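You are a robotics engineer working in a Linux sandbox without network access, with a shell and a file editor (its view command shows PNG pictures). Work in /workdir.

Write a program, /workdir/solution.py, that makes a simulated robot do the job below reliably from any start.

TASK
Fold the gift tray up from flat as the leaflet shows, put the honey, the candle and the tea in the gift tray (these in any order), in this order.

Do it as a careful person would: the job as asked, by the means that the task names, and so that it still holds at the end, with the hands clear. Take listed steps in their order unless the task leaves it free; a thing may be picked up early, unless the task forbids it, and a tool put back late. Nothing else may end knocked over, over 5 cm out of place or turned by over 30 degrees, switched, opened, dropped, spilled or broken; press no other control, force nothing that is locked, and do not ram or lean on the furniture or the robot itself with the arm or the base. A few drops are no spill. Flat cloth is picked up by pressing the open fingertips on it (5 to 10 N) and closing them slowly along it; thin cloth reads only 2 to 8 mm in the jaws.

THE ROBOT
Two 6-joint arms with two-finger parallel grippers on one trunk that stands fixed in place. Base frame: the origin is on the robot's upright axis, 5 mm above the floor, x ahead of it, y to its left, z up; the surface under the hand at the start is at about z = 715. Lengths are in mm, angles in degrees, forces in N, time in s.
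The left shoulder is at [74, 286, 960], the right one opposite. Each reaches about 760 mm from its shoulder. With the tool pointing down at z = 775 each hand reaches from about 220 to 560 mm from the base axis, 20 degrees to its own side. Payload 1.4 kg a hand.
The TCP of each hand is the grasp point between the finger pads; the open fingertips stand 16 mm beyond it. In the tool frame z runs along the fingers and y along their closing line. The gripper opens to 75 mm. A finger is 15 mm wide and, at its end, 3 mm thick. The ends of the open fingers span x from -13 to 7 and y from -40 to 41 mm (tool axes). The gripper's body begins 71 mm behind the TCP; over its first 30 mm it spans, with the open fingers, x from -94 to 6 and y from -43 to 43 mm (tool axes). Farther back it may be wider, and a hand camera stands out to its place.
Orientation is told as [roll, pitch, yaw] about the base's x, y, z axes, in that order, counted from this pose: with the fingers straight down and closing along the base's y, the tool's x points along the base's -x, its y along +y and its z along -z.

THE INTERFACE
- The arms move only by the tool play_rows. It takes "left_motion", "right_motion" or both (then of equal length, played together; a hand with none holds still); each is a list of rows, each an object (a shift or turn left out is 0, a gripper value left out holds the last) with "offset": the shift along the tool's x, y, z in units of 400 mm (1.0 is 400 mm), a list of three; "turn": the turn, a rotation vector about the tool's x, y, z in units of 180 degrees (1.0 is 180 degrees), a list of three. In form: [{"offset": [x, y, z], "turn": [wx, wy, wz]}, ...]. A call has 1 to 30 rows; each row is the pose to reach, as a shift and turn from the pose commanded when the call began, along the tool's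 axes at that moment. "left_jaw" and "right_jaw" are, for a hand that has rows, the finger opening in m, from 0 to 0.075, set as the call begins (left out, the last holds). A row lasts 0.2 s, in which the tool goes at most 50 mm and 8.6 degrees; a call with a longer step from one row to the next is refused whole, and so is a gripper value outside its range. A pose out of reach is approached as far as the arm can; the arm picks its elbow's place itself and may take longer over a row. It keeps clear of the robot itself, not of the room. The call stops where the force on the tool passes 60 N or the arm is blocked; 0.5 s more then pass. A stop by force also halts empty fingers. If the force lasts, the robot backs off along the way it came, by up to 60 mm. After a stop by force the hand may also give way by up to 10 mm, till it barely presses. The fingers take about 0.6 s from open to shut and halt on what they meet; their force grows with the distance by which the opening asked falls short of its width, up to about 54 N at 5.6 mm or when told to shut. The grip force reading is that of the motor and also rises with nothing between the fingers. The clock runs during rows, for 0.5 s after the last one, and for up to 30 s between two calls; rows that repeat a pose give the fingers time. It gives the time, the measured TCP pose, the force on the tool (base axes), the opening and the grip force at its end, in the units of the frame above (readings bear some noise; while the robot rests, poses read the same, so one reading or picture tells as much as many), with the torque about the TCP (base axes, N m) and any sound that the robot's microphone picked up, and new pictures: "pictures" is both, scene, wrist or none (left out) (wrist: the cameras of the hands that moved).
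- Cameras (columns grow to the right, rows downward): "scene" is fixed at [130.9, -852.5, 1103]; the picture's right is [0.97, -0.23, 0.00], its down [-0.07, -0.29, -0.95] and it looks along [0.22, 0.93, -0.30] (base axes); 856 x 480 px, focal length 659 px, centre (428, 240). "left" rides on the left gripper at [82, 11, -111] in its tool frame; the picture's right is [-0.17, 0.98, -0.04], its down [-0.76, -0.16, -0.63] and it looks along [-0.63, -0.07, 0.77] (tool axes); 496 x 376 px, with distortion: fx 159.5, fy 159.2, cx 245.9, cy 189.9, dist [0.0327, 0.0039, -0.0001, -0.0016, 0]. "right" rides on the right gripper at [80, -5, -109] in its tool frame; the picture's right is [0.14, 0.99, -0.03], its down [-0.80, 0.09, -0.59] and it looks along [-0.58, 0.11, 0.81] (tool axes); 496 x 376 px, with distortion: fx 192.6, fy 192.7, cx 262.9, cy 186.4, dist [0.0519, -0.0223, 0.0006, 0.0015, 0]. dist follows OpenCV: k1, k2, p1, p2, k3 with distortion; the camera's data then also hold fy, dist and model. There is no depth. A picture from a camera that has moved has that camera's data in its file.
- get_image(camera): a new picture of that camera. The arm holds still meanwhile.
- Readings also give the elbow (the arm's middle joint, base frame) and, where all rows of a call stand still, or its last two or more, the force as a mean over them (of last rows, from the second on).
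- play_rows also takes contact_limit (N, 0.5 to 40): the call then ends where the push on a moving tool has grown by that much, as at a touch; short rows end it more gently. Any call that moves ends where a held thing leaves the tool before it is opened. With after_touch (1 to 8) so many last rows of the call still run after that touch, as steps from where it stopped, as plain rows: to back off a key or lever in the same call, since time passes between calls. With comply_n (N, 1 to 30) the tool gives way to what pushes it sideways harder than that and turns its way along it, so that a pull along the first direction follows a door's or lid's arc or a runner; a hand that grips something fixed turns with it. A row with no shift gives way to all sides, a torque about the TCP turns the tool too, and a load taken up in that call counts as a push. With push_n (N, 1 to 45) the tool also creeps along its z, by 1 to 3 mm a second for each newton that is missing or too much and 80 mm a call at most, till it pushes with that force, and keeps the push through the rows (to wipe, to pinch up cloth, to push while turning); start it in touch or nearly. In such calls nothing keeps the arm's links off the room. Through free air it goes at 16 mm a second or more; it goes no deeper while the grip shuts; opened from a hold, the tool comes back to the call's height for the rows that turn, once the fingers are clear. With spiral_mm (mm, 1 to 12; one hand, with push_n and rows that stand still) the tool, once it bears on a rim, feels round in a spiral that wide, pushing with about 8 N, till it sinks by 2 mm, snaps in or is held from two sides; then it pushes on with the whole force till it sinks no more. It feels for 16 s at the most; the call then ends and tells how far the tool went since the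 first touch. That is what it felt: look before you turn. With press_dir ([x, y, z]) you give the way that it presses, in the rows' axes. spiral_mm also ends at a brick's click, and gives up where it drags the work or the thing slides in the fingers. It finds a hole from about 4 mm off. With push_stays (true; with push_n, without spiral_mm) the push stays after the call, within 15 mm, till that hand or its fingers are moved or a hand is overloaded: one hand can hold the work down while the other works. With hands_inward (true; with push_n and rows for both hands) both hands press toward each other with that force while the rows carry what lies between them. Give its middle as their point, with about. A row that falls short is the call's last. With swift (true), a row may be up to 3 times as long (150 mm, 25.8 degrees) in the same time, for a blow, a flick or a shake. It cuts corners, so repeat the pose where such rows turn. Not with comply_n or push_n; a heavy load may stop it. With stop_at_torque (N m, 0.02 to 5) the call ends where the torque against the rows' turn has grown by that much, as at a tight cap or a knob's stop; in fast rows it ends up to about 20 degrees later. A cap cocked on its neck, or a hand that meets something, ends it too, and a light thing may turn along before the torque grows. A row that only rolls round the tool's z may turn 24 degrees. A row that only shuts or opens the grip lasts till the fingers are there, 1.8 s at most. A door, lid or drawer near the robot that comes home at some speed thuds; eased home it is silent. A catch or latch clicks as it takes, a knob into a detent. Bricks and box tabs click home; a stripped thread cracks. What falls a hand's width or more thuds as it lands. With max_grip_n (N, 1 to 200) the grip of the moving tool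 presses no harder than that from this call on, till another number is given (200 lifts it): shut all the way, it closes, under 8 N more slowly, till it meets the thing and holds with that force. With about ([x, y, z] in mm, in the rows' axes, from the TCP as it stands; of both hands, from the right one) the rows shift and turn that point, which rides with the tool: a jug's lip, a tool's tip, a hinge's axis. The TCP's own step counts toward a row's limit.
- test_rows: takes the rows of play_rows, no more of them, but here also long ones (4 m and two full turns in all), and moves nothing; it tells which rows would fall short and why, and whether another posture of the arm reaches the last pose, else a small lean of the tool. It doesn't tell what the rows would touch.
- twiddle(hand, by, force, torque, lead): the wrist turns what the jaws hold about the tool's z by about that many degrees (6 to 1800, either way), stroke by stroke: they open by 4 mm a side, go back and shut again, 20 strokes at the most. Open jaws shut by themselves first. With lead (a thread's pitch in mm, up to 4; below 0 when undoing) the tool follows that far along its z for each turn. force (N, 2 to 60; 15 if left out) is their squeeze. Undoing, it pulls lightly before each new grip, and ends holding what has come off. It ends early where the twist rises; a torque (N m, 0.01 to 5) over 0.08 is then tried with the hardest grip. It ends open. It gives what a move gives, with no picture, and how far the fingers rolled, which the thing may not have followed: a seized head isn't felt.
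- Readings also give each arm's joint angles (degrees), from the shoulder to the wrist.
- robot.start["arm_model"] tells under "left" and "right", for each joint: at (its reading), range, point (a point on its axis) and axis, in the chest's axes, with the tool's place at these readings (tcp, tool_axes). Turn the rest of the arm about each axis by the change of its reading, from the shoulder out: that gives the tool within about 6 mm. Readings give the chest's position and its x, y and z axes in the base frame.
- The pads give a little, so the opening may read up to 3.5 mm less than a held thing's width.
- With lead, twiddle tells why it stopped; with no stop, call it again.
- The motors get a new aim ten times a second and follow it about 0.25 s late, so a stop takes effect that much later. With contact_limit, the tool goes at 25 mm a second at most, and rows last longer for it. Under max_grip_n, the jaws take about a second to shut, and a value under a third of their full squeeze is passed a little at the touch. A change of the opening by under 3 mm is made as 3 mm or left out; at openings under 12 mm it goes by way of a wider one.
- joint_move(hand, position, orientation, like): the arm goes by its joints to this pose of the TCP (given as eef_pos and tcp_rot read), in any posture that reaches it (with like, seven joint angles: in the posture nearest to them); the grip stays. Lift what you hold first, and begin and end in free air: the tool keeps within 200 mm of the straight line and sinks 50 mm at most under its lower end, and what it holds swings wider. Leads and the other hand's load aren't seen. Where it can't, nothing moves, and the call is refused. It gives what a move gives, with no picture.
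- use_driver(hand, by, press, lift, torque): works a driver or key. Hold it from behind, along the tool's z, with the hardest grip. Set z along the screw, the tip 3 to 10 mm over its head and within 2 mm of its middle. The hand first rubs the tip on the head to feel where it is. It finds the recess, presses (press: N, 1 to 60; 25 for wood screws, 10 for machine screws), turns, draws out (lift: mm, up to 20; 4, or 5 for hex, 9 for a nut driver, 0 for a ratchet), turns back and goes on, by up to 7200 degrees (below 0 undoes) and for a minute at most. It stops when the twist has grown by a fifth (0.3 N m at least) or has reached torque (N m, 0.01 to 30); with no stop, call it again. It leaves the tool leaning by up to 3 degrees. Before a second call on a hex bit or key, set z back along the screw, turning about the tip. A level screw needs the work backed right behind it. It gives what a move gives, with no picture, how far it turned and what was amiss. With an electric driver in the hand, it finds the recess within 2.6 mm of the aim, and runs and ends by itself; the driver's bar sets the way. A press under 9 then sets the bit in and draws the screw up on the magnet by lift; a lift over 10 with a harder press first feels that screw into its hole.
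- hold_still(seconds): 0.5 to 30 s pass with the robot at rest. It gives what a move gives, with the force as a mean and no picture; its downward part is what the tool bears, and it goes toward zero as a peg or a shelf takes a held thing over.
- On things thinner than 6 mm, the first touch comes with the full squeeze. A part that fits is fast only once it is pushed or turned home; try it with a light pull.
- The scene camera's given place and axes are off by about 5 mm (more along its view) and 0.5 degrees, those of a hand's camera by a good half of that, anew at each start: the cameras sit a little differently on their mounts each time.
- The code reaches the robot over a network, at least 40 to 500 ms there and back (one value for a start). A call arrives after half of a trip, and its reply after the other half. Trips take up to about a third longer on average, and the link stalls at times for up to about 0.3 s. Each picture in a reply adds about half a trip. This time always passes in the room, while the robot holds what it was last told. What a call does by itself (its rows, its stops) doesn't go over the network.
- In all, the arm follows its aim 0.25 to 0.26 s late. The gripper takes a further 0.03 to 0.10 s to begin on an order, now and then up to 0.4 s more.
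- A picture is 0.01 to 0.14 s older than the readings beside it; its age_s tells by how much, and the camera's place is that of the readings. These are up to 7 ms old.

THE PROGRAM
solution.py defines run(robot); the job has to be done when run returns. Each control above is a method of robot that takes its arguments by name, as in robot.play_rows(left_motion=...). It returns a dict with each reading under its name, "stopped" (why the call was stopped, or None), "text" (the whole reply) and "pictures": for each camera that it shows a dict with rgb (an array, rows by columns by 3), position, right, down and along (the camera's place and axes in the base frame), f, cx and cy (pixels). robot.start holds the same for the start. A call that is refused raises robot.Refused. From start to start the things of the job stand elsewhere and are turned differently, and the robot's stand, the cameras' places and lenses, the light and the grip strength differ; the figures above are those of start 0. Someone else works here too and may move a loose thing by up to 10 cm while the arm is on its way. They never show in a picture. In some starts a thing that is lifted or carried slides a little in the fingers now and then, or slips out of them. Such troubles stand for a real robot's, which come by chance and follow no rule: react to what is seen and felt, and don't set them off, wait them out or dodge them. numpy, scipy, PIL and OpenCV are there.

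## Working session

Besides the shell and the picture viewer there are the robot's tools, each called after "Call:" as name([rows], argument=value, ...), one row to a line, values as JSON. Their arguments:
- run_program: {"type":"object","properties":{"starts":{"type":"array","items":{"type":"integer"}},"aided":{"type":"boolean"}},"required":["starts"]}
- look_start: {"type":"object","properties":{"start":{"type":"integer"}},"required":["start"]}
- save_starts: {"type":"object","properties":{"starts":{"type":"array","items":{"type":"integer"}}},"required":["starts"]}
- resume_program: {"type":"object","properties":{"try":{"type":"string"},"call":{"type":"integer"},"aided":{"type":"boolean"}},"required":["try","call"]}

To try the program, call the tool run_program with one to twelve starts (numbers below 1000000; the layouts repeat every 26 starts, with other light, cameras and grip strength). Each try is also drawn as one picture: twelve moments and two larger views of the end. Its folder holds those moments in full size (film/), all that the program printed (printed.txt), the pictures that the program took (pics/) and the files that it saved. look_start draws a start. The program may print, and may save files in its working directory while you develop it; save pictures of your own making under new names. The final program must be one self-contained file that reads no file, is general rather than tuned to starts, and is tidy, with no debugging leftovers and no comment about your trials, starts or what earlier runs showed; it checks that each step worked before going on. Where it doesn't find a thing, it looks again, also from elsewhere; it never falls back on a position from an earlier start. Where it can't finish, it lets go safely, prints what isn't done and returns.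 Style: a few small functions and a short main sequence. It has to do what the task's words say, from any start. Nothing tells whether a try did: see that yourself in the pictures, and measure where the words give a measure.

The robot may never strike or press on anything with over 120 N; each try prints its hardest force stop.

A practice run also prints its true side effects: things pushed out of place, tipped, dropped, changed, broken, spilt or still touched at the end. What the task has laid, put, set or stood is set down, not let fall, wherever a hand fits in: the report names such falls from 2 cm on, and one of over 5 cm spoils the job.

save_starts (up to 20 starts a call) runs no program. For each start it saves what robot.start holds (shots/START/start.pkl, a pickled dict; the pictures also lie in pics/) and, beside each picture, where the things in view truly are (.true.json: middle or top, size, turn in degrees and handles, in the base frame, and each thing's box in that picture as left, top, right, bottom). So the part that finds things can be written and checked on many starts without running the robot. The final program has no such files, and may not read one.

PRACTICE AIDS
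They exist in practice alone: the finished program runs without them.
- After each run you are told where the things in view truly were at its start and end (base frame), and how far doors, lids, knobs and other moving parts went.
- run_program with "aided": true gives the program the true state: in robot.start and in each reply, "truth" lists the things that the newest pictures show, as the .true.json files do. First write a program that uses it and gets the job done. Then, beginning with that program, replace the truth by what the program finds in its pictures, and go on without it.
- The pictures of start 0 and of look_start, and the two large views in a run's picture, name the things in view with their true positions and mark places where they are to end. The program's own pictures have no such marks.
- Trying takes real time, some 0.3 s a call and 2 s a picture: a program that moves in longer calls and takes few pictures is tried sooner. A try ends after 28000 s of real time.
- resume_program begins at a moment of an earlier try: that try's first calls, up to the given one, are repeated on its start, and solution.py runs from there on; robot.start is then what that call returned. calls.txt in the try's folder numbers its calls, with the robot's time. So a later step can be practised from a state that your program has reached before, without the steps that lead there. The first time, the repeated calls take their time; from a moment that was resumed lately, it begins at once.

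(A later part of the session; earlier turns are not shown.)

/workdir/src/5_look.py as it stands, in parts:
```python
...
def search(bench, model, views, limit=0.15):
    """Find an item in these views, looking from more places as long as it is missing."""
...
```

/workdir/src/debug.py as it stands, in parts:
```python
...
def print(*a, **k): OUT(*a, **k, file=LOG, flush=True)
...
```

```bash
cd /workdir && cat src/5_look.py && cat src/3_model.py && tail -25 runs/151_start96/calls.txt | cut -c1-200; ls runs/151_start96/pics | tail -12; ls shots | head -40
```

```text
# ---------------------------------------------------------------- looking

# Where the left hand looks at the blank from (x, y, height, heading, lean); the right one mirrors it.
STATIONS = [(0, 150, 190, 0, 0, 0), (-20, 230, 150, 50, 0, 10), (40, 110, 115, 0, -15, 25),
            (-30, 140, 115, -45, 0, -15), (-20, 110, 115, -90, 25, 0), (30, 50, 115, -90, -30, 10),
            (20, 60, 110, -10, 0, 0)]
ERROR_SPREAD = np.r_[[3] * 6, 3, 3, 3, 1, 1, 1, 2.5, 2.5, 6, 0.4, 0.4, 0.4]
ROUGH = (40, 40, 25, 5, 5, 15)


def sight_blank(bench, view, reach, swivel):
    """The flat blank as this view alone places it, or None."""
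    evidence = bench.tray_evidence(view)
    tray = fit_tray(evidence, seek_tray(evidence, bench.tray, reach, swivel), ROUGH, {}, (8, 4, 2))
    tray = best_tray(evidence, [Tray(tray.T, facing=facing) for facing in (1, -1)], 2)
    tray = fit_tray(evidence, tray, ROUGH, {}, (1,))
    fits = tray_misfit(evidence, tray) < 0.06 and view.shows(tray.rim()).mean() > 0.2
    return tray if fits else None


def calibrate(bench, sights):
    """Solve for both arms' errors and the blank's pose from (arm, joints, view, blank as seen)."""
    def errors(x, arm):
        return x[:18] if arm is bench.arms[0] else x[18:36]

    def placed(x):
        return pose(x[36:39], (0, 0, x[39]))

    def miss(x):
        misses = [view.pixels(apply(inv(arm.eye(q, errors(x, arm))) @ placed(x), P)) - uv
                  for arm, q, view, P, uv in marks]
        return np.r_[x[:36] * 2 / np.tile(ERROR_SPREAD, 2), np.vstack(misses).ravel()]

    marks, rim = [], Tray(np.eye(4)).rim()[::9]
    for arm, q, view, seen in sights:
        P = rim[view.shows(apply(view.T @ seen, rim)) > 0.5]
        marks.append((arm, q, view, P, view.pixels(apply(seen, P))))
    guess = np.r_[bench.arms[0].error, bench.arms[1].error, bench.tray.T[:3, 3], bearing(bench.tray.T[:3, 0])]
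    result = least_squares(miss, guess, max_nfev=12)
    for arm in bench.arms:
        arm.error = errors(result.x, arm)
    bench.tray = bench.tray.moved(placed(result.x))
    for _, _, view, seen in sights:
        view.T = bench.tray.T @ inv(seen)
    return np.sqrt(np.mean(result.fun ** 2))


def find_blank(bench):
    """Find the blank and the leaflet roughly, from the first pictures or else from higher up."""
    for camera, spot in [("left", None), ("scene", None), ("right", None), ("left", 100), ("right", -100)]:
        if spot:
            arm = bench.arms[camera == "right"]
            bench.park(bench.other(arm))
            bench.hover(arm, (340, spot, 720), 220)
        view = bench.view(camera)
        tray = sight_blank(bench, view, 210, 60)
        if tray:
            bench.tray = tray.moved(level(tray.T))
            view.T = bench.tray.T @ inv(tray.T) @ view.T
            view.sort_colours(bench.tops())
            bench.things["leaflet"] = find_leaflet([view, bench.view("scene")], bench.tray)
            return
    raise Setback("the flat tray is not in sight")


def survey(bench):
    """Look at the blank from all stations: this gives the arms' errors and where everything stands."""
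    bench.things.clear()
    find_blank(bench)
    sights, facings = [], []
    for arm in bench.arms:
        bench.park(bench.other(arm))
        for x, y, height, heading, *lean in STATIONS:
            spot = bench.tray.T[:3, 3] + (x, y * arm.side, 0)
            bench.hover(arm, spot, height, heading * arm.side, np.multiply(lean, (1, arm.side)))
            view = bench.view(arm.name)
            tray = sight_blank(bench, view, 30, 0)
            if tray:
                sights.append((arm, arm.q, view, inv(view.T) @ tray.T))
                facings.append(tray.facing)
                calibrate(bench, sights)
        if sum(sight[0] is arm for sight in sights) < 4 or calibrate(bench, sights) > 3:
            raise Setback("the views of the flat tray do not agree")
    bench.tray.facing = 1 if sum(facings) > 0 else -1
    views = [sight[2] for sight in sights] + [bench.view("scene")]
    bench.things["leaflet"] = find_leaflet(views, bench.tray)
    find_items(bench, views)
    ahead = level(bench.things["leaflet"].T)[:3, 0]
    on_table = np.vstack([bench.tray.rim()] + [thing.corners() for thing in bench.things.values()])
    bench.brink = np.r_[ahead, -(on_table @ ahead).min()]


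def find_items(bench, views):
    """Find each item roughly, then again with its neighbours known. The candle is the plainer and slimmer jar."""
    def waxiness(jar):
        return plainness(views, jar) * jar.half[2] / jar.radius

    for limit, (name, model) in product((0.3, 0.12), (("tea", CARTON), ("candle", JAR), ("honey", JAR))):
        bench.things.pop(name, None)
        bench.things[name] = search(bench, model, views, limit)
    jars = bench.things["honey"], bench.things["candle"]
    bench.things["honey"], bench.things["candle"] = sorted(jars, key=waxiness)


def search(bench, model, views, limit=0.15):
    """Find an item in these views, looking from more places as long as it is missing."""
    for (x, y, heading), side in product(((330, 480, 10), (480, 280, 0), (330, 330, 40), (400, 20, 40)), (1, -1)):
        item = find_item(views, model, list(bench.things.values()), bench.tray, limit)
        if item:
            return item
        arm = bench.arms[side < 0]
        bench.park(bench.other(arm))
        bench.hover(arm, np.array([x, y * side, bench.tray.T[2, 3]]), 170, heading * side)
        views.append(bench.view(arm.name))
    raise Setback("an item is not in sight")


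def track(bench, arm, worked=None, load=None):
    """Refit the tray to what the hand's camera sees now; worked names a panel that has been moved."""
    evidence = bench.tray_evidence(bench.view(arm.name, load=load))
    for reach in (0, 30, 120):
        tray = seek_tray(evidence, bench.tray, reach, reach // 4)
        for _ in range(2 if worked else 0):
            tray = fit_tray(evidence, seek_creases(evidence, tray, worked), (15, 15, 1, 0.3, 0.3, 6), {}, (4,))
        creases = {name: 8 if worked and name in family(worked) else 3
                   for name, angle in tray.angles.items() if angle % 90 or name == worked and name in WALLS}
        tray = fit_tray(evidence, tray, (15, 15, 1.5, 0.5, 0.5, 6), creases, (4, 2, 1))
        if tray_misfit(evidence, tray) < 0.08 + 0.08 * bool(bench.astray and not load):
            bench.tray = tray.moved(level(tray.T)).bent({n: max(0, tray.angles[n]) for n in PANELS if "ear" not in n})
            return
    raise Setback("the tray does not look as expected")


def inspect(bench, arm, worked=None):
    """Look at the tray from above, over the panel that has been worked on, and from higher up if need be."""
    tray = bench.tray
    spot = apply(inv(tray.T), tray.hinge(worked)[:3, 3]) * (0.5, 0.8, 0) if worked else (0, 30 * arm.side, 0)
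    for height, turn in ((130, 0), (180, 30), (180, -30)):
        bench.hover(arm, apply(tray.T, spot), height, bearing(tray.T[:3, 0]) + turn)
        with suppress(Setback):
            return track(bench, arm, worked)
        bench.park(bench.other(arm))
    raise Setback("the tray does not look as expected")


# ---------------------------------------------------------------- the things

def crease(angle, reach, z=0):
    """A hinge's frame: y along the crease, the panel lying towards -x."""
    return pose(turn=(0, 0, angle)) @ pose((-reach, 0, z))


class Panel:
    """A piece of the blank: the panel it hangs on, its hinge, its outline and which of its edges are cut."""

    def __init__(self, parent, hinge, outline, cuts):
        self.parent, self.hinge = parent, hinge
        self.corners = np.array([(x, y, z) for x, y in outline for z in (-1.5, 1.5)])
        self.cuts = []
        for i in cuts:
            face = self.corners[2 * i:2 * i + 4]
            normal = np.cross(face[2] - face[0], UP)
            self.cuts.append((face, normal * np.sign(normal @ (face[0] - self.corners.mean(0)))))


def blank():
    """The panels round the base; the tray's x points to the back wall and its y to the left end."""
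    def strip(length, near, far):
        return [(0, near), (-length, far), (-length, -far), (0, -near)]

    ear = np.array([(0, 51.8), (-38, 48.8), (-63.4, 35.5), (-63.4, 5), (0, 2)])
    panels = {wall: Panel(None, crease(angle, 66.5, 1.5), strip(53.5, 100, 100), [1])
              for wall, angle in zip(WALLS, (0, 180))}
    for end, s in ENDS.items():
        panels[end + " front ear"] = Panel("front wall", crease(-90 * s, 100), ear * (1, -s), [0, 1, 2])
        panels[end + " back ear"] = Panel("back wall", crease(90 * s, 100), ear * (1, s), [0, 1, 2])
        panels[end + " outer"] = Panel(None, crease(-90 * s, 103.3, 1.5), strip(53, 67.5, 67.5), [0, 2])
        panels[end + " top"] = Panel(end + " outer", crease(0, 53), strip(6.9, 64, 64), [])
        panels[end + " inner"] = Panel(end + " top", crease(0, 6.9), strip(52.2, 64, 61.5), [0, 1, 2])
    return panels


WALLS = ("front wall", "back wall")
ENDS = {"left": 1, "right": -1}
PANELS = blank()
BASE = np.array(list(product((-66.5, 66.5), (-103.3, 103.3), (3,))))
SLOT = np.array(list(product((21, 49), (95, 99.5), (3,))))
HALF_HEART = np.array([(x, y, 3) for x, y in [(13.5, 0), (18.1, 5.4), (20.3, 10), (20.4, 16), (16.5, 23.7),
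                                              (11.6, 26.9), (5.9, 27.9), (-2, 25.3), (-10.4, 18.4), (-28.3, 0)]])


def family(name):
    """A panel and all that hang on it."""
    return [name] + [m for n, panel in PANELS.items() if panel.parent == name for m in family(n)]


class Solid:
    """A box about the origin of T; radius rounds it out sideways, so that a thin one is a cylinder."""

    def __init__(self, T, half, radius=0):
        self.T, self.half, self.radius = T, np.array(half, float), radius

    def moved(self, T):
        return Solid(T, self.half, self.radius)

    def round(self):
        """Whether it is the same from all sides."""
        return bool(self.radius) and self.T[2, 2] > 0.5

    def footing(self):
        """The level frame under its middle; its y axis is level however it lies."""
        return pose((*self.T[:2, 3], self.corners()[:, 2].min()), (0, 0, bearing(self.T[:3, 1]) - 90))

    def postures(self, footing):
        """The ways it may lie there, upright first."""
        turned = [self.moved(pose(turn=turn)) for turn in ((0, 0, 0), (0, 90, 0))]
        turned += [] if self.radius else [Solid(np.eye(4), self.half[[0, 2, 1]])]
        return [solid.moved(footing @ inv(solid.footing()) @ solid.T) for solid in turned]

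    def gap(self, balls):
        def outside(d):
            return norm(np.maximum(d, 0), axis=1) + np.minimum(d.max(1), 0)

        d = np.abs((balls[:, :3] - self.T[:3, 3]) @ self.T[:3, :3]) - self.half
        return (outside(np.c_[outside(d[:, :2]) - self.radius, d[:, 2]]) - balls[:, 3]).min()

    def corners(self):
        """The corners, and points between them all round the sides."""
        angles = np.arange(9, 360, 18)
        ring = np.c_[cos(angles), sin(angles), 0 * angles]
        ring *= self.radius + self.half / np.abs(ring).max(1, keepdims=True)
        return apply(self.T, np.vstack(np.linspace(ring + UP * self.half, ring - UP * self.half, 4)))


def box_round(T, points):
    return Solid(T @ pose((points.min(0) + points.max(0)) / 2), np.ptp(points, axis=0) / 2)


TRUNK = Solid(pose((-19, 0, 825)), (181, 434, 31))  # the cross beam that carries the arms


class Tray:
    """The pose of the base and the angle of each crease. facing tells which way round the printed heart lies."""

    def __init__(self, T, angles=None, facing=1):
        self.T, self.angles, self.facing = T, angles or dict.fromkeys(PANELS, 0.0), facing

    def moved(self, T):
        return Tray(T, dict(self.angles), self.facing)

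    def bent(self, angles):
        return Tray(self.T, {**self.angles, **angles}, self.facing)

    def standing(self):
        return [wall for wall in WALLS if self.angles[wall] > 52]

    def curl(self, name):
        """How far a panel is bent; an end flap counts with all its three creases."""
        return sum(self.angles[n] for n in PANELS if n == name or n in family(name) and "ear" not in n)

    def hinge(self, name):
        return self.frame(PANELS[name].parent) @ PANELS[name].hinge

    def frame(self, name):
        return self.T if name is None else self.hinge(name) @ pose(turn=(0, self.angles[name], 0))

    def rim(self, names=PANELS):
        """Points along the edges of the named panels."""
        edges = {n: np.linspace(PANELS[n].corners[:-2:2], PANELS[n].corners[2::2], 9) for n in names}
        return np.vstack([apply(self.frame(n), np.vstack(points)) for n, points in edges.items()])

    def solids(self, skip=(), above=8):
        frames = [(self.frame(name), panel.corners) for name, panel in PANELS.items() if name not in skip]
        return [box_round(T, P) for T, P in frames if apply(T, P)[:, 2].max() > self.T[2, 3] + above]

    def shapes(self, eye):
        """(convex patch, how red it is) as seen from eye, from the lowest to the highest."""
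        shapes = [(BASE, 1)] + [(HALF_HEART * (self.facing, s, 1), 0) for s in (1, -1)]
        shapes += [(SLOT * (a, b, 1), 0.3) for a, b in product((1, -1), repeat=2)]
        shapes = [(apply(self.T, P), value) for P, value in shapes]
        frames = [(self.frame(name), panel) for name, panel in PANELS.items()]
        for T, panel in sorted(frames, key=lambda f: apply(f[0], f[1].corners)[:, 2].max()):
            shapes.append((apply(T, panel.corners), 1))
            seen_from = (eye - T[:3, 3]) @ T[:3, :3]
            shapes += [(apply(T, face), 0) for face, normal in panel.cuts if normal @ (seen_from - face[0]) > 0]
        return shapes


677 1331.0 s play_rows
678 1331.8 s play_rows
679 1333.1 s play_rows
680 1334.4 s play_rows
681 1335.2 s play_rows
682 1336.5 s play_rows
683 1337.3 s play_rows
684 1338.1 s play_rows
685 1339.4 s play_rows
686 1340.7 s play_rows
687 1343.1 s play_rows
688 1348.2 s play_rows
689 1348.3 s get_image
690 1350.7 s play_rows
691 1352.5 s play_rows
692 1353.5 s play_rows
693 1354.5 s play_rows
694 1355.5 s play_rows
695 1357.3 s play_rows
696 1358.8 s play_rows
697 1361.4 s play_rows
698 1365.4 s play_rows
699 1365.5 s get_image
700 1366.0 s get_image
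701 1399.2 s play_rows
703_right.json
703_right.png
706_right.json
706_right.png
709_right.json
709_right.png
745_right.json
745_right.png
755_right.json
755_right.png
756_right.json
756_right.png
0
1
10
11
12
13
14
15
16
17
18
19
2
20
21
22
23
24
25
3
4
5
6
7
8
9
```

```bash
cd /workdir && ls runs | tail -30 && ls runs/150_start89 | head -5 && cat shots/18/pics/*scene.true.json | python3 -c "
import json,sys
d=json.load(sys.stdin)
print(json.dumps(d)[:2500])" ; cat dev/exp_n6.py; cat src/debug.py
```

```text
140_start89
140_start90
141_start81
141_start85
141_start89
142_start67
142_start79
142_start81
142_start85
143_start67
143_start79
143_start81
143_start85
144_start89
145_start89
146_start89
147_start89
148_start89
149_start89
150_start89
151_start100
151_start91
151_start92
151_start93
151_start94
151_start95
151_start96
151_start97
151_start98
151_start99
calls.txt
data.pkl
film
film.png
log.txt
{"time_s": 0.0, "things": [{"name": "gift tray", "centre": [455.0, -126.0, 722.0], "size": [206.0, 133.0, 3.0], "yaw": -123.0, "tilt": 0, "foot_top_z": [721.0, 724.0], "box": [321, 262, 438, 390]}, {"name": "honey", "centre": [360.0, 30.0, 750.0], "size": [48.0, 48.0, 58.0], "yaw": -93.0, "tilt": 0, "foot_top_z": [721.0, 778.0], "box": [421, 390, 455, 436]}, {"name": "gift tray inside", "top": [458.0, -128.0, 724.0], "size": [162.0, 106.0], "yaw": -123.0}, {"name": "candle", "centre": [347.0, -490.0, 754.0], "size": [43.0, 43.0, 67.0], "yaw": 158.0, "tilt": 0, "foot_top_z": [721.0, 787.0], "box": [472, 145, 495, 171]}, {"name": "tea", "centre": [337.0, -407.0, 760.0], "size": [57.0, 42.0, 78.0], "yaw": 174.0, "tilt": 0, "foot_top_z": [721.0, 799.0], "box": [468, 167, 491, 182]}, {"name": "gift tray front wall", "centre": [376.0, -75.0, 722.0], "moves": "turns", "axis":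 [0.54, 0.84, 0.0], "pivot": [399.0, -90.0, 722.0], "now": 0.0, "shut_open": [90.0, 0.0], "box": [381, 331, 475, 411]}, {"name": "gift tray left front ear", "centre": [448.0, 33.0, 722.0], "handles": [[465.0, 52.0, 722.0]], "moves": "turns", "axis": [0.84, -0.54, 0.0], "pivot": [430.0, 9.0, 722.0], "now": 0.0, "shut_open": [90.0, 0.0], "box": [355, 389, 405, 434]}, {"name": "gift tray right front ear", "centre": [307.0, -185.0, 722.0], "handles": [[297.0, -208.0, 722.0]], "moves": "turns", "axis": [-0.84, 0.54, 0.0], "pivot": [322.0, -159.0, 722.0], "now": 0.0, "shut_open": [90.0, 0.0]}, {"name": "gift tray left outer wall", "centre": [525.0, -16.0, 722.0], "moves": "turns", "axis": [0.84, -0.54, 0.0], "pivot": [511.0, -39.0, 722.0], "now": 0.0, "shut_open": [90.0, 0.0], "box": [295, 338, 380, 416]}, {"name": "gift tray left wall top", "centre": [541.0, 9.0, 722.0], "moves": "turns", "axis": [0.84, -0.54, 0.0], "pivot": [539.0, 6.0, 722.0], "now": 0.0, "shut_open": [90.0, 0.0], "box": [295, 361, 353, 417]}, {"name": "gift tray right outer wall", "centre": [384.0, -235.0, 722.0], "moves": "turns", "axis": [-0.84, 0.54, 0.0], "pivot": [399.0, -213.0, 722.0], "now": 0.0, "shut_open": [90.0, 0.0], "box": [409, 244, 455, 284]}, {"name": "gift tray left inner wall", "centre": [557.0, 33.0, 722.0], "handles": [[567.0, 49.0, 722.0]], "moves": "turns", "axis": [0.84, -0.54, 0.0], "pivot": [543.0, 11.0, 722.0], "now": 0.0, "shut_open": [90.0, 0.0], "box": [270, 364, 350, 441]}, {"name": "gift tray right wall top", "centre": [368.0, -260.0, 722.0], "moves": "turns", "axis": [-0.84, 0.54, 0.0], "pivot": 
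def experiment(b):
    t = true_tray(b.robot.truth); t.T = GAUGE @ t.T; b.tray = t
    for a in b.arms: a.adrift = True
    b.things['honey'].T[1, 3] += 16
    b.recover()
    for a in b.arms: b.park(a)
    turns = cycle(list(b.tabs))
    try: repeat(b, partial(close_end, b, turns), lambda: not open_ends(b), 3, "close both ends")
    except GivenUp as e: print('Not done', e)

LOG = open('log.txt', 'w'); OUT = print
def print(*a, **k): OUT(*a, **k, file=LOG, flush=True)
class Spy:
    def __init__(s, robot):
        s.robot = robot; s.start = robot.start; s.Refused = robot.Refused; s.n = 0; s.truth = {}; s.note(robot.start)
    def note(s, r):
        s.truth.update({t['name'].replace('gift tray ', ''): t for t in r.get('truth') or []}); s.last = r; s.time = r.get('time', getattr(s, 'time', 0))
        for line in r.get('text', '').split('\n'):
            if not line.startswith(('time', 'left_', 'right_', 'chest', 'taken', 'left joints', 'right joints', 'stops so far')): print('#%d TEXT' % s.n, line)
    def __getattr__(s, name):
        def call(**kw):
            s.n += 1; r = getattr(s.robot, name)(**kw); s.note(r); return r
        return call
def wrap(name, after=None, before=None, owner=None):
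    f = getattr(owner, name) if owner else globals()[name]
    def g(*a, **k):
        x = before(*a, **k) if before else None; r = None
        try:
            r = f(*a, **k); return r
        finally:
            if after: after(r, x, *a, **k)
    setattr(owner, name, g) if owner else globals().__setitem__(name, g)
RECORD = []
def on_view(r, x, b, camera, near=None, load=None):
    p = b.robot.last['pictures'][camera]; cv2.imwrite('v%04d.png' % b.robot.n, np.ascontiguousarray(p['rgb'][..., ::-1]))
    RECORD.append(dict(n=b.robot.n, camera=camera, picture={k: v for k, v in p.items() if k != 'rgb'}, state=freeze(b), truth=dict(b.robot.truth), load=load and vars(load), by=[f.name for f in traceback.extract_stack()[-6:] if f.name not in ('g', 'on_view')]))
def on_track(r, x, b, arm, worked=None, load=None):
    T = b.robot.truth; RECORD[-1]['worked'] = worked
    if not T: return print('#%d track' % b.robot.n, P(b.tray.T), ' '.join('%s=%d' % (short(n), a) for n, a in b.tray.angles.items() if a))
    print('#%d track' % b.robot.n, tray_report(b.tray, T)); t = true_tray(T); t.T = GAUGE @ t.T
    if HELP and (distance(t.T, b.tray.T) > 10 or max(abs(t.angles[n] - b.tray.angles[n]) for n in PANELS if 'top' not in n and 'inner' not in n) > 12): print('#%d BAD' % b.robot.n); b.tray = t
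def on_survey(r, x, b):
    T = b.robot.truth
    for a in b.arms: print('error', a.error)
    if T:
        print('#%d survey' % b.robot.n, tray_report(b.tray, T), b.tray.facing * true_tray(T).facing)
        GAUGE[:3, 3] = (b.tray.T - true_tray(T).T)[:3, 3]
        for n in GRIPS:
            if n in b.things: print('  ', item_report(b.things[n], T, n))
def on_refit(r, x, b, view, name):
    RECORD[-1]['item'] = name; print('#%d refit' % b.robot.n, name in b.things, item_report({**b.things, **b.astray}[name], b.robot.truth, name))
def on_round(r, x, b):
    for n in x: print('#%d found' % b.robot.n, n in b.things and item_report(b.things[n], b.robot.truth, n), n in b.things and b.things[n].T[2, 2])
def on_perform(b, plan, worked=None):
    print('#%d t%d PLAN' % (b.robot.n, b.robot.time), ' + '.join('%.1f %s %s %s' % (c, a.name[0], s.func.__name__, [x for x in s.args if np.size(x) < 4]) for c, a, s in plan))
DATA = []
def on_play(r, x, arm, track, key=None):
    DATA.append(dict(n=arm.robot.n, side=arm.side, q=arm.q, cmd=inverse(arm.side, arm.sent), goal=arm.goal, motor=arm.motor, push=arm.push, sense=arm.sense, F=arm.reply.get(arm.name + '_mean force', arm.reply[arm.name + '_force']), M=arm.reply[arm.name + '_torque'], J=arm.reply[arm.name + '_joint angles'], w=arm.width, tray=BENCH[0].tray.T))
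    W = inv(BENCH[0].tray.T); p, g = (W @ arm.here())[:3, 3], (W @ arm.target())[:3, 3]; T = arm.robot.truth
    print('   .%d' % arm.robot.n, arm.name[0], p.round().astype(int), 'err', (p - g).round().astype(int), 'F', (W[:3, :3] @ arm.reply[arm.name + '_force']).round().astype(int), 'w', arm.width, 'g', arm.reply[arm.name + '_gripper_force'],
          P(true_tray(T).T) + (' z%d tilt%d ' % (dz, T['gift tray']['tilt']) if abs(dz := (GAUGE @ true_tray(T).T - BENCH[0].tray.T)[2, 3]) > 4 or T['gift tray']['tilt'] > 1 else ' ') + ' '.join('%s=%d' % (short(n), a) for n, a in true_tray(T).angles.items() if abs(a) > 1) + ''.join(' %s=%s' % (n[0].upper(), ','.join('%d' % round(v) for v in [*apply(W @ GAUGE, T[n]['centre']) - (0, 0, T[n]['size'][2] / 2), T[n]['tilt']])) for n in GRIPS if n in T and min(BENCH[0].tabs.values()) > 1) if 'gift tray' in T else '')
STEPS = []
def on_step(b, *a):
    STEPS.append((a[-1], round(b.tray.angles.get(a[-1], 0) / 8)))
    if HELP and a[-1] != 'pack' and STEPS.count(STEPS[-1]) > 3 + 2 * ('outer' in a[-1]): raise RuntimeError('stuck')
    pickle.dump((freeze(b), b.robot.n, b.robot.truth), open('s%d.pkl' % b.robot.n, 'wb')); print('#%d t%d STEP' % (b.robot.n, b.robot.time), a[-1])
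wrap('view', on_view, owner=Bench); wrap('track', on_track); wrap('survey', on_survey); wrap('refit', on_refit); wrap('perform', before=on_perform); wrap('play', on_play, owner=Arm)
wrap('work', before=on_step); wrap('pack_next', before=lambda b: on_step(b, 'pack')); wrap('round_up', on_round, lambda b: list(b.astray))
wrap('calibrate', lambda r, x, b, s: print('cal %d rms %.2f' % (len(s), r)))
BENCH = []; wrap('__init__', lambda r, x, b, robot: BENCH.append(b), owner=Bench)
main = run
def run(robot):
    spy = Spy(robot); t0 = time.process_time()
    try:
        if RESUME:
            d, spy.n, truth = pickle.load(open('/workdir/runs/%s.pkl' % RESUME, 'rb')); spy.truth = {**truth, **spy.truth}
            def init(b, robot):
                vars(b).update(vars(thaw(robot, d))); BENCH.append(b)
                for a in b.arms: a.note(robot.start)
            Bench.__init__ = init
        experiment(Bench(spy)) if 'experiment' in globals() else main(spy)
    except Exception:
        print(traceback.format_exc())
    pickle.dump(RECORD, open('record.pkl', 'wb')); pickle.dump(DATA, open('data.pkl', 'wb')); print('END calls', spy.n, 'time', spy.time, 'cpu %d' % (time.process_time() - t0))
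    OUT(''.join([l[:150].rstrip() + '\n' for l in open('log.txt') if l.startswith(('Trying', 'Done', 'Not done', 'END')) or 'BAD' in l or 'Error' in l][-8:]))
```

```bash
cd /workdir && grep -n "joint_move" runs/151_start91/calls.txt | awk '{print $1,$2}' | tr '\n' ';' | cut -c1-1500; echo; grep get_image runs/151_start91/calls.txt | awk '{printf "%s:%s ", $1, $2}'; echo; ls runs/151_start91/pics/*.png | xargs -n1 basename | sort -n | tr '\n' ' '
```

```text
1:1 0.8;3:3 2.6;5:5 4.4;6:6 5.2;8:8 7.0;10:10 8.8;123:123 249.5;125:125 251.8;127:127 255.1;128:128 255.9;130:130 257.7;132:132 259.5;431:431 821.4;433:433 823.3;435:435 826.3;436:436 827.1;438:438 828.9;440:440 832.3;671:671 1277.1;673:673 1278.9;675:675 1280.7;676:676 1281.5;678:678 1283.3;680:680 1285.1;756:756 1434.2;758:758 1436.0;760:760 1437.8;761:761 1438.6;763:763 1440.3;765:765 1443.8;821:821 1525.3;823:823 1527.1;825:825 1530.1;826:826 1530.9;828:828 1532.7;830:830 1536.2;962:962 1775.1;964:964 1776.9;966:966 1780.0;967:967 1780.8;969:969 1782.6;971:971 1786.3;1023:1023 1871.7;1025:1025 1873.5;1027:1027 1876.5;1028:1028 1877.3;1030:1030 1879.1;1032:1032 1882.7;1165:1165 2109.0;1167:1167 2110.8;1169:1169 2114.0;1170:1170 2114.8;1172:1172 2116.6;1174:1174 2120.2;1238:1238 2222.0;1240:1240 2223.8;1242:1242 2225.6;1243:1243 2226.4;1245:1245 2228.2;1247:1247 2231.8;1368:1368 2435.3;1370:1370 2437.1;1372:1372 2438.9;1373:1373 2439.7;1375:1375 2441.5;1377:1377 2444.9;1436:1436 2532.3;1438:1438 2534.1;1440:1440 2535.9;1441:1441 2536.7;1443:1443 2538.5;1445:1445 2541.9;

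11:8.8 12:11.2 15:15.1 17:18.9 19:22.3 21:26.8 23:30.6 25:34.8 27:39.5 30:47.6 32:51.6 34:55.5 36:59.8 38:63.6 40:69.2 42:73.8 43:75.5 45:94.7 62:127.0 64:131.7 78:161.0 80:165.7 94:194.6 96:200.2 109:224.3 111:229.4 135:267.9 137:272.8 152:302.2 154:307.5 168:336.0 170:343.3 179:357.2 194:382.6 196:390.5 211:415.8 216:432.0 226:446.2 241:472.1 246:484.3 257:500.4 264:517.0 266:523.1 273:540.3 279:555.6 288:569.3 295:586.7 297:591.8 304:607.7 309:619.0 326:638.7 329:648.5 346:668.3 348:671.9 358:685.3 369:706.0 375:736.5 388:759.5 391:768.4 401:782.0 444:845.9 447:856.8 464:876.7 466:879.7 483:899.5 486:909.7 497:924.0 509:945.6 515:990.6 527:1014.3 530:1023.9 540:1037.7 578:1089.5 583:1129.9 596:1153.3 599:1165.6 608:1179.2 654:1243.1 657:1254.9 670:1274.5 682:1319.0 695:1341.0 698:1353.6 709:1368.0 755:1431.5 768:1453.0 779:1467.7 834:1549.8 837:1563.6 847:1577.2 890:1638.5 895:1680.0 907:1700.8 909:1705.1 920:1719.5 975:1799.1 978:1809.6 989:1824.3 1036:1895.5 1039:1905.6 1049:1919.8 1093:1979.7 1098:2013.4 1111:2035.2 1113:2039.0 1123:2052.8 1178:2132.9 1181:2143.3 1192:2158.0 1237:2219.4 1250:2259.1 1262:2280.6 1264:2287.1 1275:2302.0 1320:2363.7 1322:2369.6 1367:2432.7 1380:2453.7 1389:2466.7 1435:2529.8 
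000_left.png 000_right.png 000_scene.png 012_left.png 013_scene.png 016_left.png 019_left.png 021_left.png 024_left.png 026_left.png 029_left.png 031_left.png 035_right.png 038_right.png 040_right.png 043_right.png 045_right.png 048_right.png 050_right.png 051_scene.png 054_right.png 075_right.png 078_right.png 095_right.png 098_right.png 114_right.png 117_right.png 131_right.png 134_right.png 161_right.png 163_right.png 180_right.png 182_right.png 198_right.png 200_right.png 210_left.png 226_left.png 228_left.png 245_left.png 250_right.png 261_left.png 277_left.png 282_right.png 294_left.png 302_left.png 304_left.png 311_left.png 318_left.png 327_right.png 335_right.png 337_right.png 344_right.png 350_left.png 367_left.png 371_right.png 388_right.png 390_right.png 401_left.png 412_left.png 419_left.png 432_left.png 436_right.png 446_left.png 490_left.png 494_right.png 511_right.png 513_right.png 531_right.png 534_left.png 545_right.png 558_right.png 564_right.png 577_right.png 580_left.png 590_right.png 629_right.png 635_left.png 648_left.png 651_right.png 660_left.png 707_left.png 711_left.png 724_left.png 737_left.png 750_left.png 753_right.png 764_left.png 811_left.png 824_right.png 836_left.png 892_left.png 895_right.png 905_left.png 949_left.png 954_right.png 966_right.png 968_right.png 980_left.png 1035_left.png 1039_right.png 1050_left.png 1097_left.png 1101_right.png 1111_left.png 1155_left.png 1161_right.png 1174_right.png 1176_right.png 1186_left.png 1242_left.png 1245_right.png 1256_left.png 1301_left.png 1315_right.png 1327_right.png 1329_right.png 1340_left.png 1386_left.png 1388_left.png 1433_left.png 1446_right.png 1456_left.png 1502_left.png 
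```

```bash
cd /workdir && python3 -c "
import cv2, numpy as np
names='401_left 412_left 419_left 432_left 446_left 490_left 534_left 635_left 648_left 660_left 707_left 711_left 737_left 764_left 811_left 949_left'.split()
ims=[]
for n in names:
    im=cv2.imread('runs/151_start91/pics/%s.png'%n); im=cv2.resize(im[20:290,70:430],(400,300)); cv2.putText(im,n,(5,20),0,0.6,(255,255,0),2); ims.append(im)
cv2.imwrite('/tmp/m91.png',np.vstack([np.hstack(ims[i:i+4]) for i in range(0,16,4)]))
"; cat runs/151_start91/pics/707_left.json; sed -n 400,432p runs/151_start91/calls.txt | tr '\n' ';'
```

```text
{"position": [323.1, 15.4, 972.4], "right": [0.2204, 0.9754, 0.0003], "down": [0.7976, -0.1804, 0.5755], "along": [0.5615, -0.1266, -0.8178], "f": 160.3, "cx": 250.5, "cy": 185.3, "fy": 161.3, "dist": [0.0292, 0.0027, 0.0008, 0.0012, 0], "model": "radial", "age_s": 0.04}400 781.9 s play_rows;401 782.0 s get_image;402 783.7 s play_rows;403 785.3 s play_rows;404 786.9 s play_rows;405 787.9 s play_rows;406 788.9 s play_rows;407 789.9 s play_rows;408 791.1 s play_rows;409 792.9 s play_rows;410 794.0 s play_rows;411 795.5 s play_rows;412 796.7 s play_rows;413 798.1 s play_rows;414 799.1 s play_rows;415 800.3 s play_rows;416 801.3 s play_rows;417 802.5 s play_rows;418 803.7 s play_rows;419 804.9 s play_rows;420 806.3 s play_rows;421 807.3 s play_rows;422 808.9 s play_rows;423 810.6 s play_rows;424 812.3 s play_rows;425 813.9 s play_rows;426 815.8 s play_rows;427 817.2 s play_rows;428 818.4 s play_rows;429 819.8 s play_rows;430 820.6 s play_rows;431 821.4 s joint_move;432 822.5 s play_rows;
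```

View /tmp/m91.png

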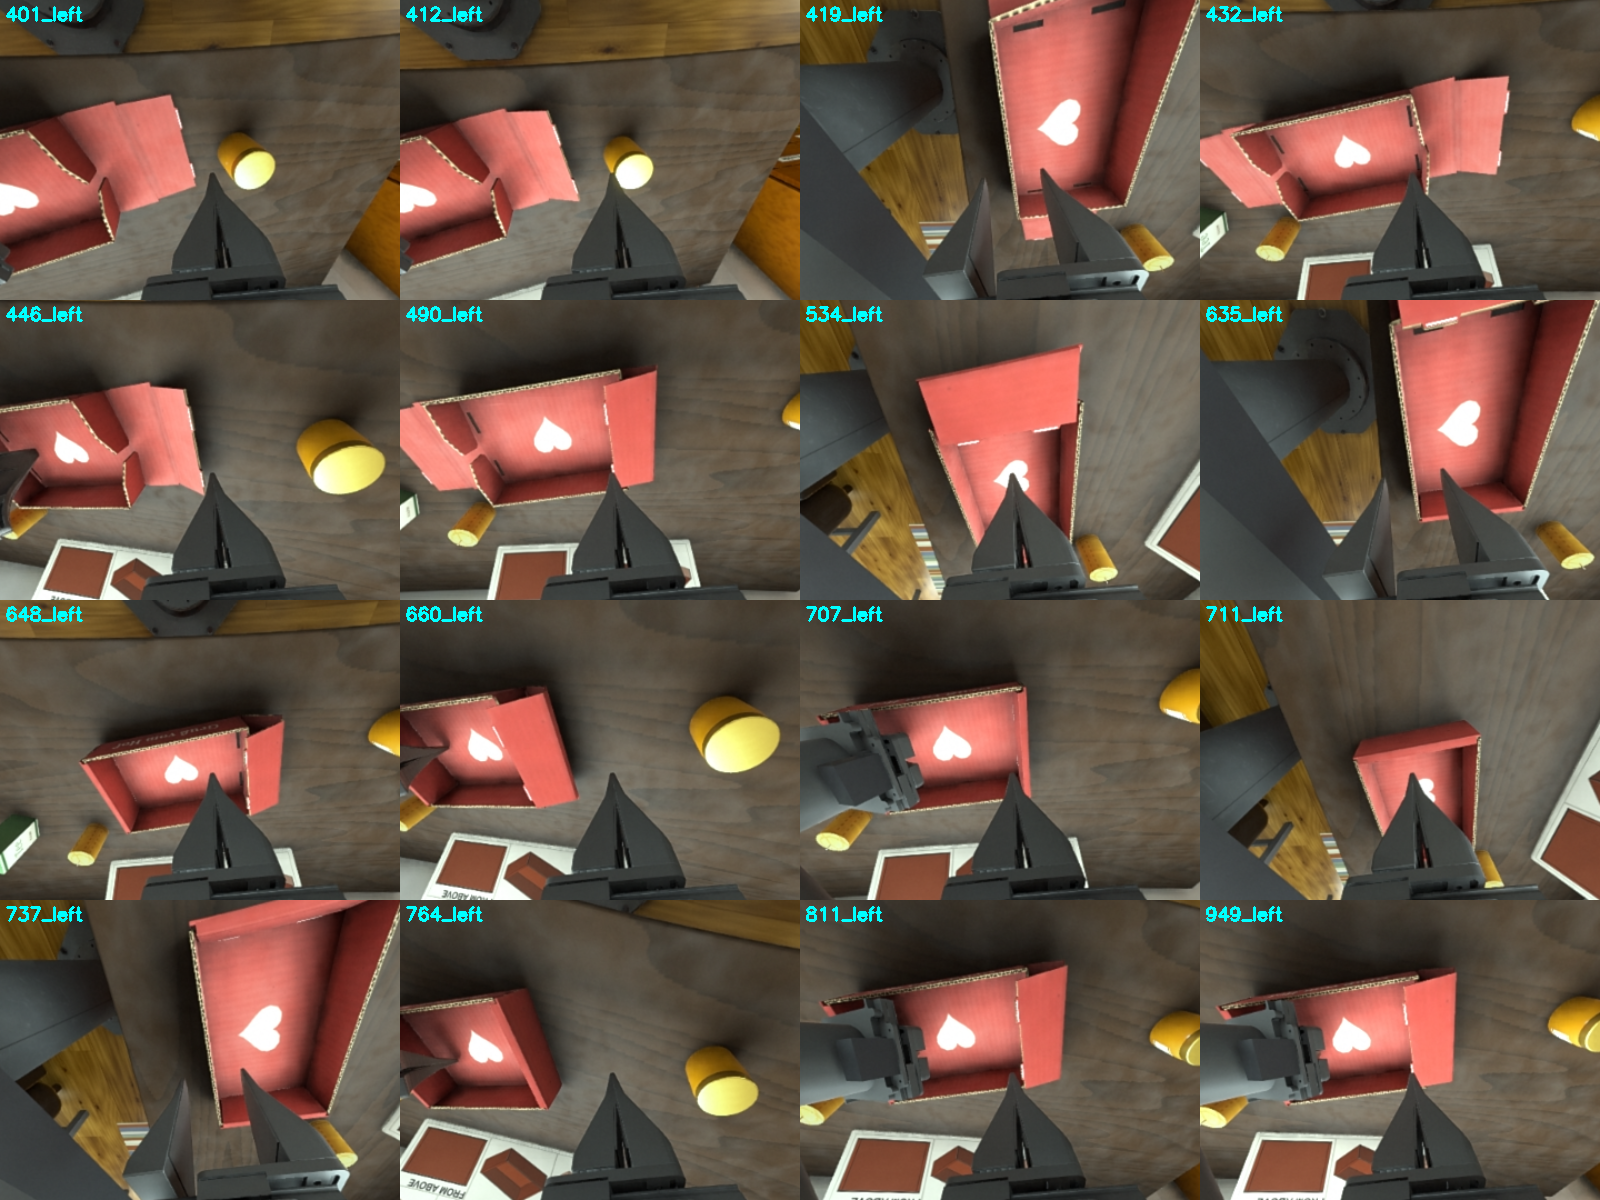

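```bash
cd /workdir && python3 -c "
import cv2, numpy as np
L=[('707_left',(200,70,350,220)),('724_left',(200,70,350,220)),('737_left',(220,0,430,210)),('753_right',(180,20,480,320)),('892_left',(180,50,380,250)),('1097_left',(180,50,380,250)),('1386_left',(180,50,380,250)),('1502_left',(180,50,380,250))]
ims=[]
for n,(a,b,c,d) in L:
    im=cv2.imread('runs/151_start91/pics/%s.png'%n); im=cv2.resize(im[b:d,a:c],(400,400),interpolation=cv2.INTER_CUBIC); cv2.putText(im,n,(5,20),0,0.6,(255,255,0),2); ims.append(im)
cv2.imwrite('/tmp/m91b.png',np.vstack([np.hstack(ims[i:i+4]) for i in range(0,8,4)]))
"; ls runs/150_start89/*.pkl runs/141_start89/s*.pkl | tr '\n' ' '; ls shots/18 shots/13
```

```text
runs/141_start89/s115.pkl runs/141_start89/s131.pkl runs/141_start89/s149.pkl runs/141_start89/s178.pkl runs/141_start89/s195.pkl runs/141_start89/s212.pkl runs/141_start89/s229.pkl runs/141_start89/s260.pkl runs/141_start89/s291.pkl runs/141_start89/s313.pkl runs/141_start89/s353.pkl runs/141_start89/s376.pkl runs/141_start89/s43.pkl runs/141_start89/s452.pkl runs/141_start89/s476.pkl runs/141_start89/s587.pkl runs/141_start89/s609.pkl runs/141_start89/s63.pkl runs/141_start89/s657.pkl runs/141_start89/s79.pkl runs/141_start89/s97.pkl runs/150_start89/data.pkl runs/150_start89/record.pkl runs/150_start89/s502.pkl runs/150_start89/s528.pkl runs/150_start89/s574.pkl runs/150_start89/s601.pkl shots/13:
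pics
start.pkl

shots/18:
pics
start.pkl
```

View /tmp/m91b.png

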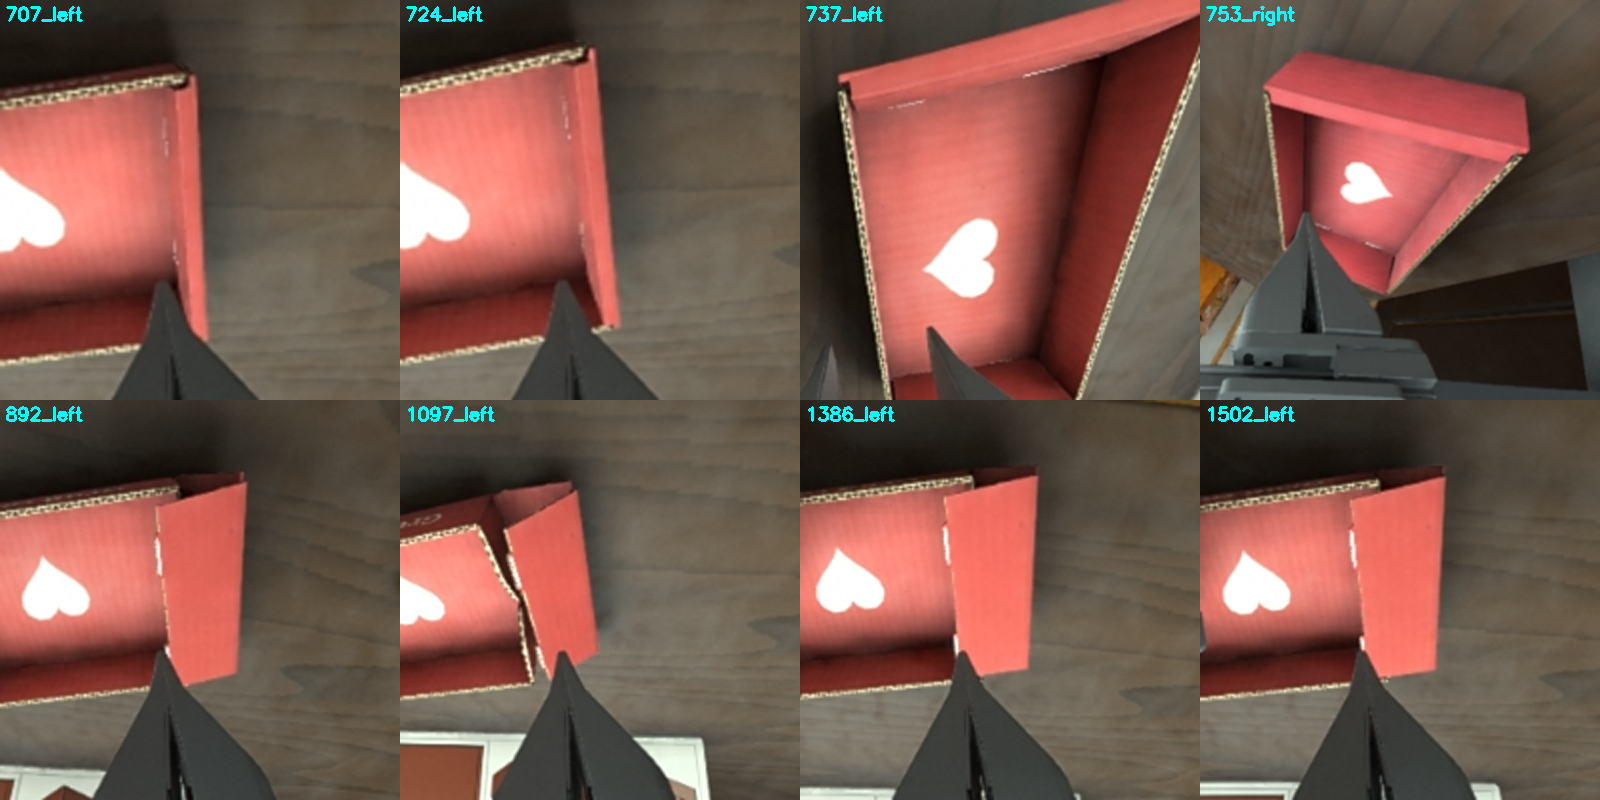

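Call:
save_starts(starts=[91,96])

```text
shots/91: start.pkl, pics/000_scene.true.json, pics/000_right.true.json, pics/000_left.true.json
shots/96: start.pkl, pics/000_scene.true.json, pics/000_right.true.json, pics/000_left.true.json
```

```bash
cd /workdir && cat > dev/upright.py <<'E'
import re,glob,collections
rows=[]
for f in sorted(glob.glob('runs/*/log.txt'),key=lambda f:int(f.split('/')[1].split('_')[0])):
    if int(f.split('/')[1].split('_')[0])<85: continue
    plan=None
    for l in open(f):
        if ' PLAN ' in l:
            m=re.search(r"(end_stroke|force_stroke|seat_stroke) \['(left|right)",l); plan=m and (m[1],m[2][0].upper()); clicks=0
        elif 'TEXT' in l and plan: clicks+=l.count('click')
        if plan and l.startswith('   .'):
            last=l
        if plan and ' track ' in l and 'tilt' in l:
            a=[re.search(' %s%s=(-?\d+)'%(plan[1],k),l) for k in 'OTI']
            a=[int(x[1]) if x else 0 for x in a]
            if a[0]>72 and (plan[0]!='seat_stroke' or clicks): rows.append((f.split('/')[1],l.split()[0],plan,clicks,a))
c=collections.Counter((r[2][0],r[3]) for r in rows); print(c)
for r in rows:
    if r[3]!=2 or r[2][0]=='seat_stroke': print(r)
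print(collections.Counter(tuple(r[4]) for r in rows if r[3]==2))
E
python3 dev/upright.py 2>/dev/null | tail -50; grep -h click runs/14*/log.txt | cut -d' ' -f2- | sort | uniq -c | sort -rn | head -8
```

```text
Counter({('end_stroke', 2): 122, ('force_stroke', 0): 6, ('seat_stroke', 2): 4, ('force_stroke', 2): 3, ('end_stroke', 0): 2})
('115_start41', '#635', ('force_stroke', 'R'), 0, [89, 69, 109])
('121_start37', '#707', ('force_stroke', 'L'), 0, [89, 73, 105])
('121_start37', '#726', ('seat_stroke', 'L'), 2, [89, 90, 88])
('124_start65', '#448', ('end_stroke', 'L'), 0, [89, 75, 103])
('124_start65', '#467', ('seat_stroke', 'L'), 2, [89, 95, 85])
('129_start65', '#639', ('force_stroke', 'R'), 0, [89, 76, 102])
('129_start65', '#658', ('seat_stroke', 'R'), 2, [89, 95, 85])
('130_start65', '#564', ('end_stroke', 'R'), 0, [89, 69, 108])
('130_start65', '#599', ('force_stroke', 'R'), 0, [89, 69, 107])
('130_start65', '#608', ('force_stroke', 'R'), 0, [89, 69, 107])
('130_start65', '#652', ('force_stroke', 'R'), 0, [89, 74, 104])
('130_start65', '#669', ('seat_stroke', 'R'), 2, [89, 89, 90])
Counter({(89, 81, 97): 15, (89, 92, 86): 14, (89, 92, 87): 14, (89, 83, 95): 10, (89, 82, 96): 10, (89, 86, 92): 6, (89, 85, 93): 6, (89, 84, 95): 6, (89, 84, 94): 6, (89, 90, 88): 5, (89, 82, 97): 5, (89, 85, 94): 3, (89, 88, 90): 3, (89, 89, 90): 3, (89, 83, 96): 3, (89, 80, 98): 2, (89, 86, 93): 2, (89, 90, 89): 2, (89, 88, 91): 2, (89, 87, 91): 2, (89, 95, 85): 2, (89, 76, 102): 1, (89, 91, 87): 1, (89, 93, 86): 1, (89, 91, 88): 1, (89, 78, 100): 1, (89, 89, 89): 1, (89, 75, 103): 1, (89, 79, 100): 1})
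      4 TEXT heard: click, click
```

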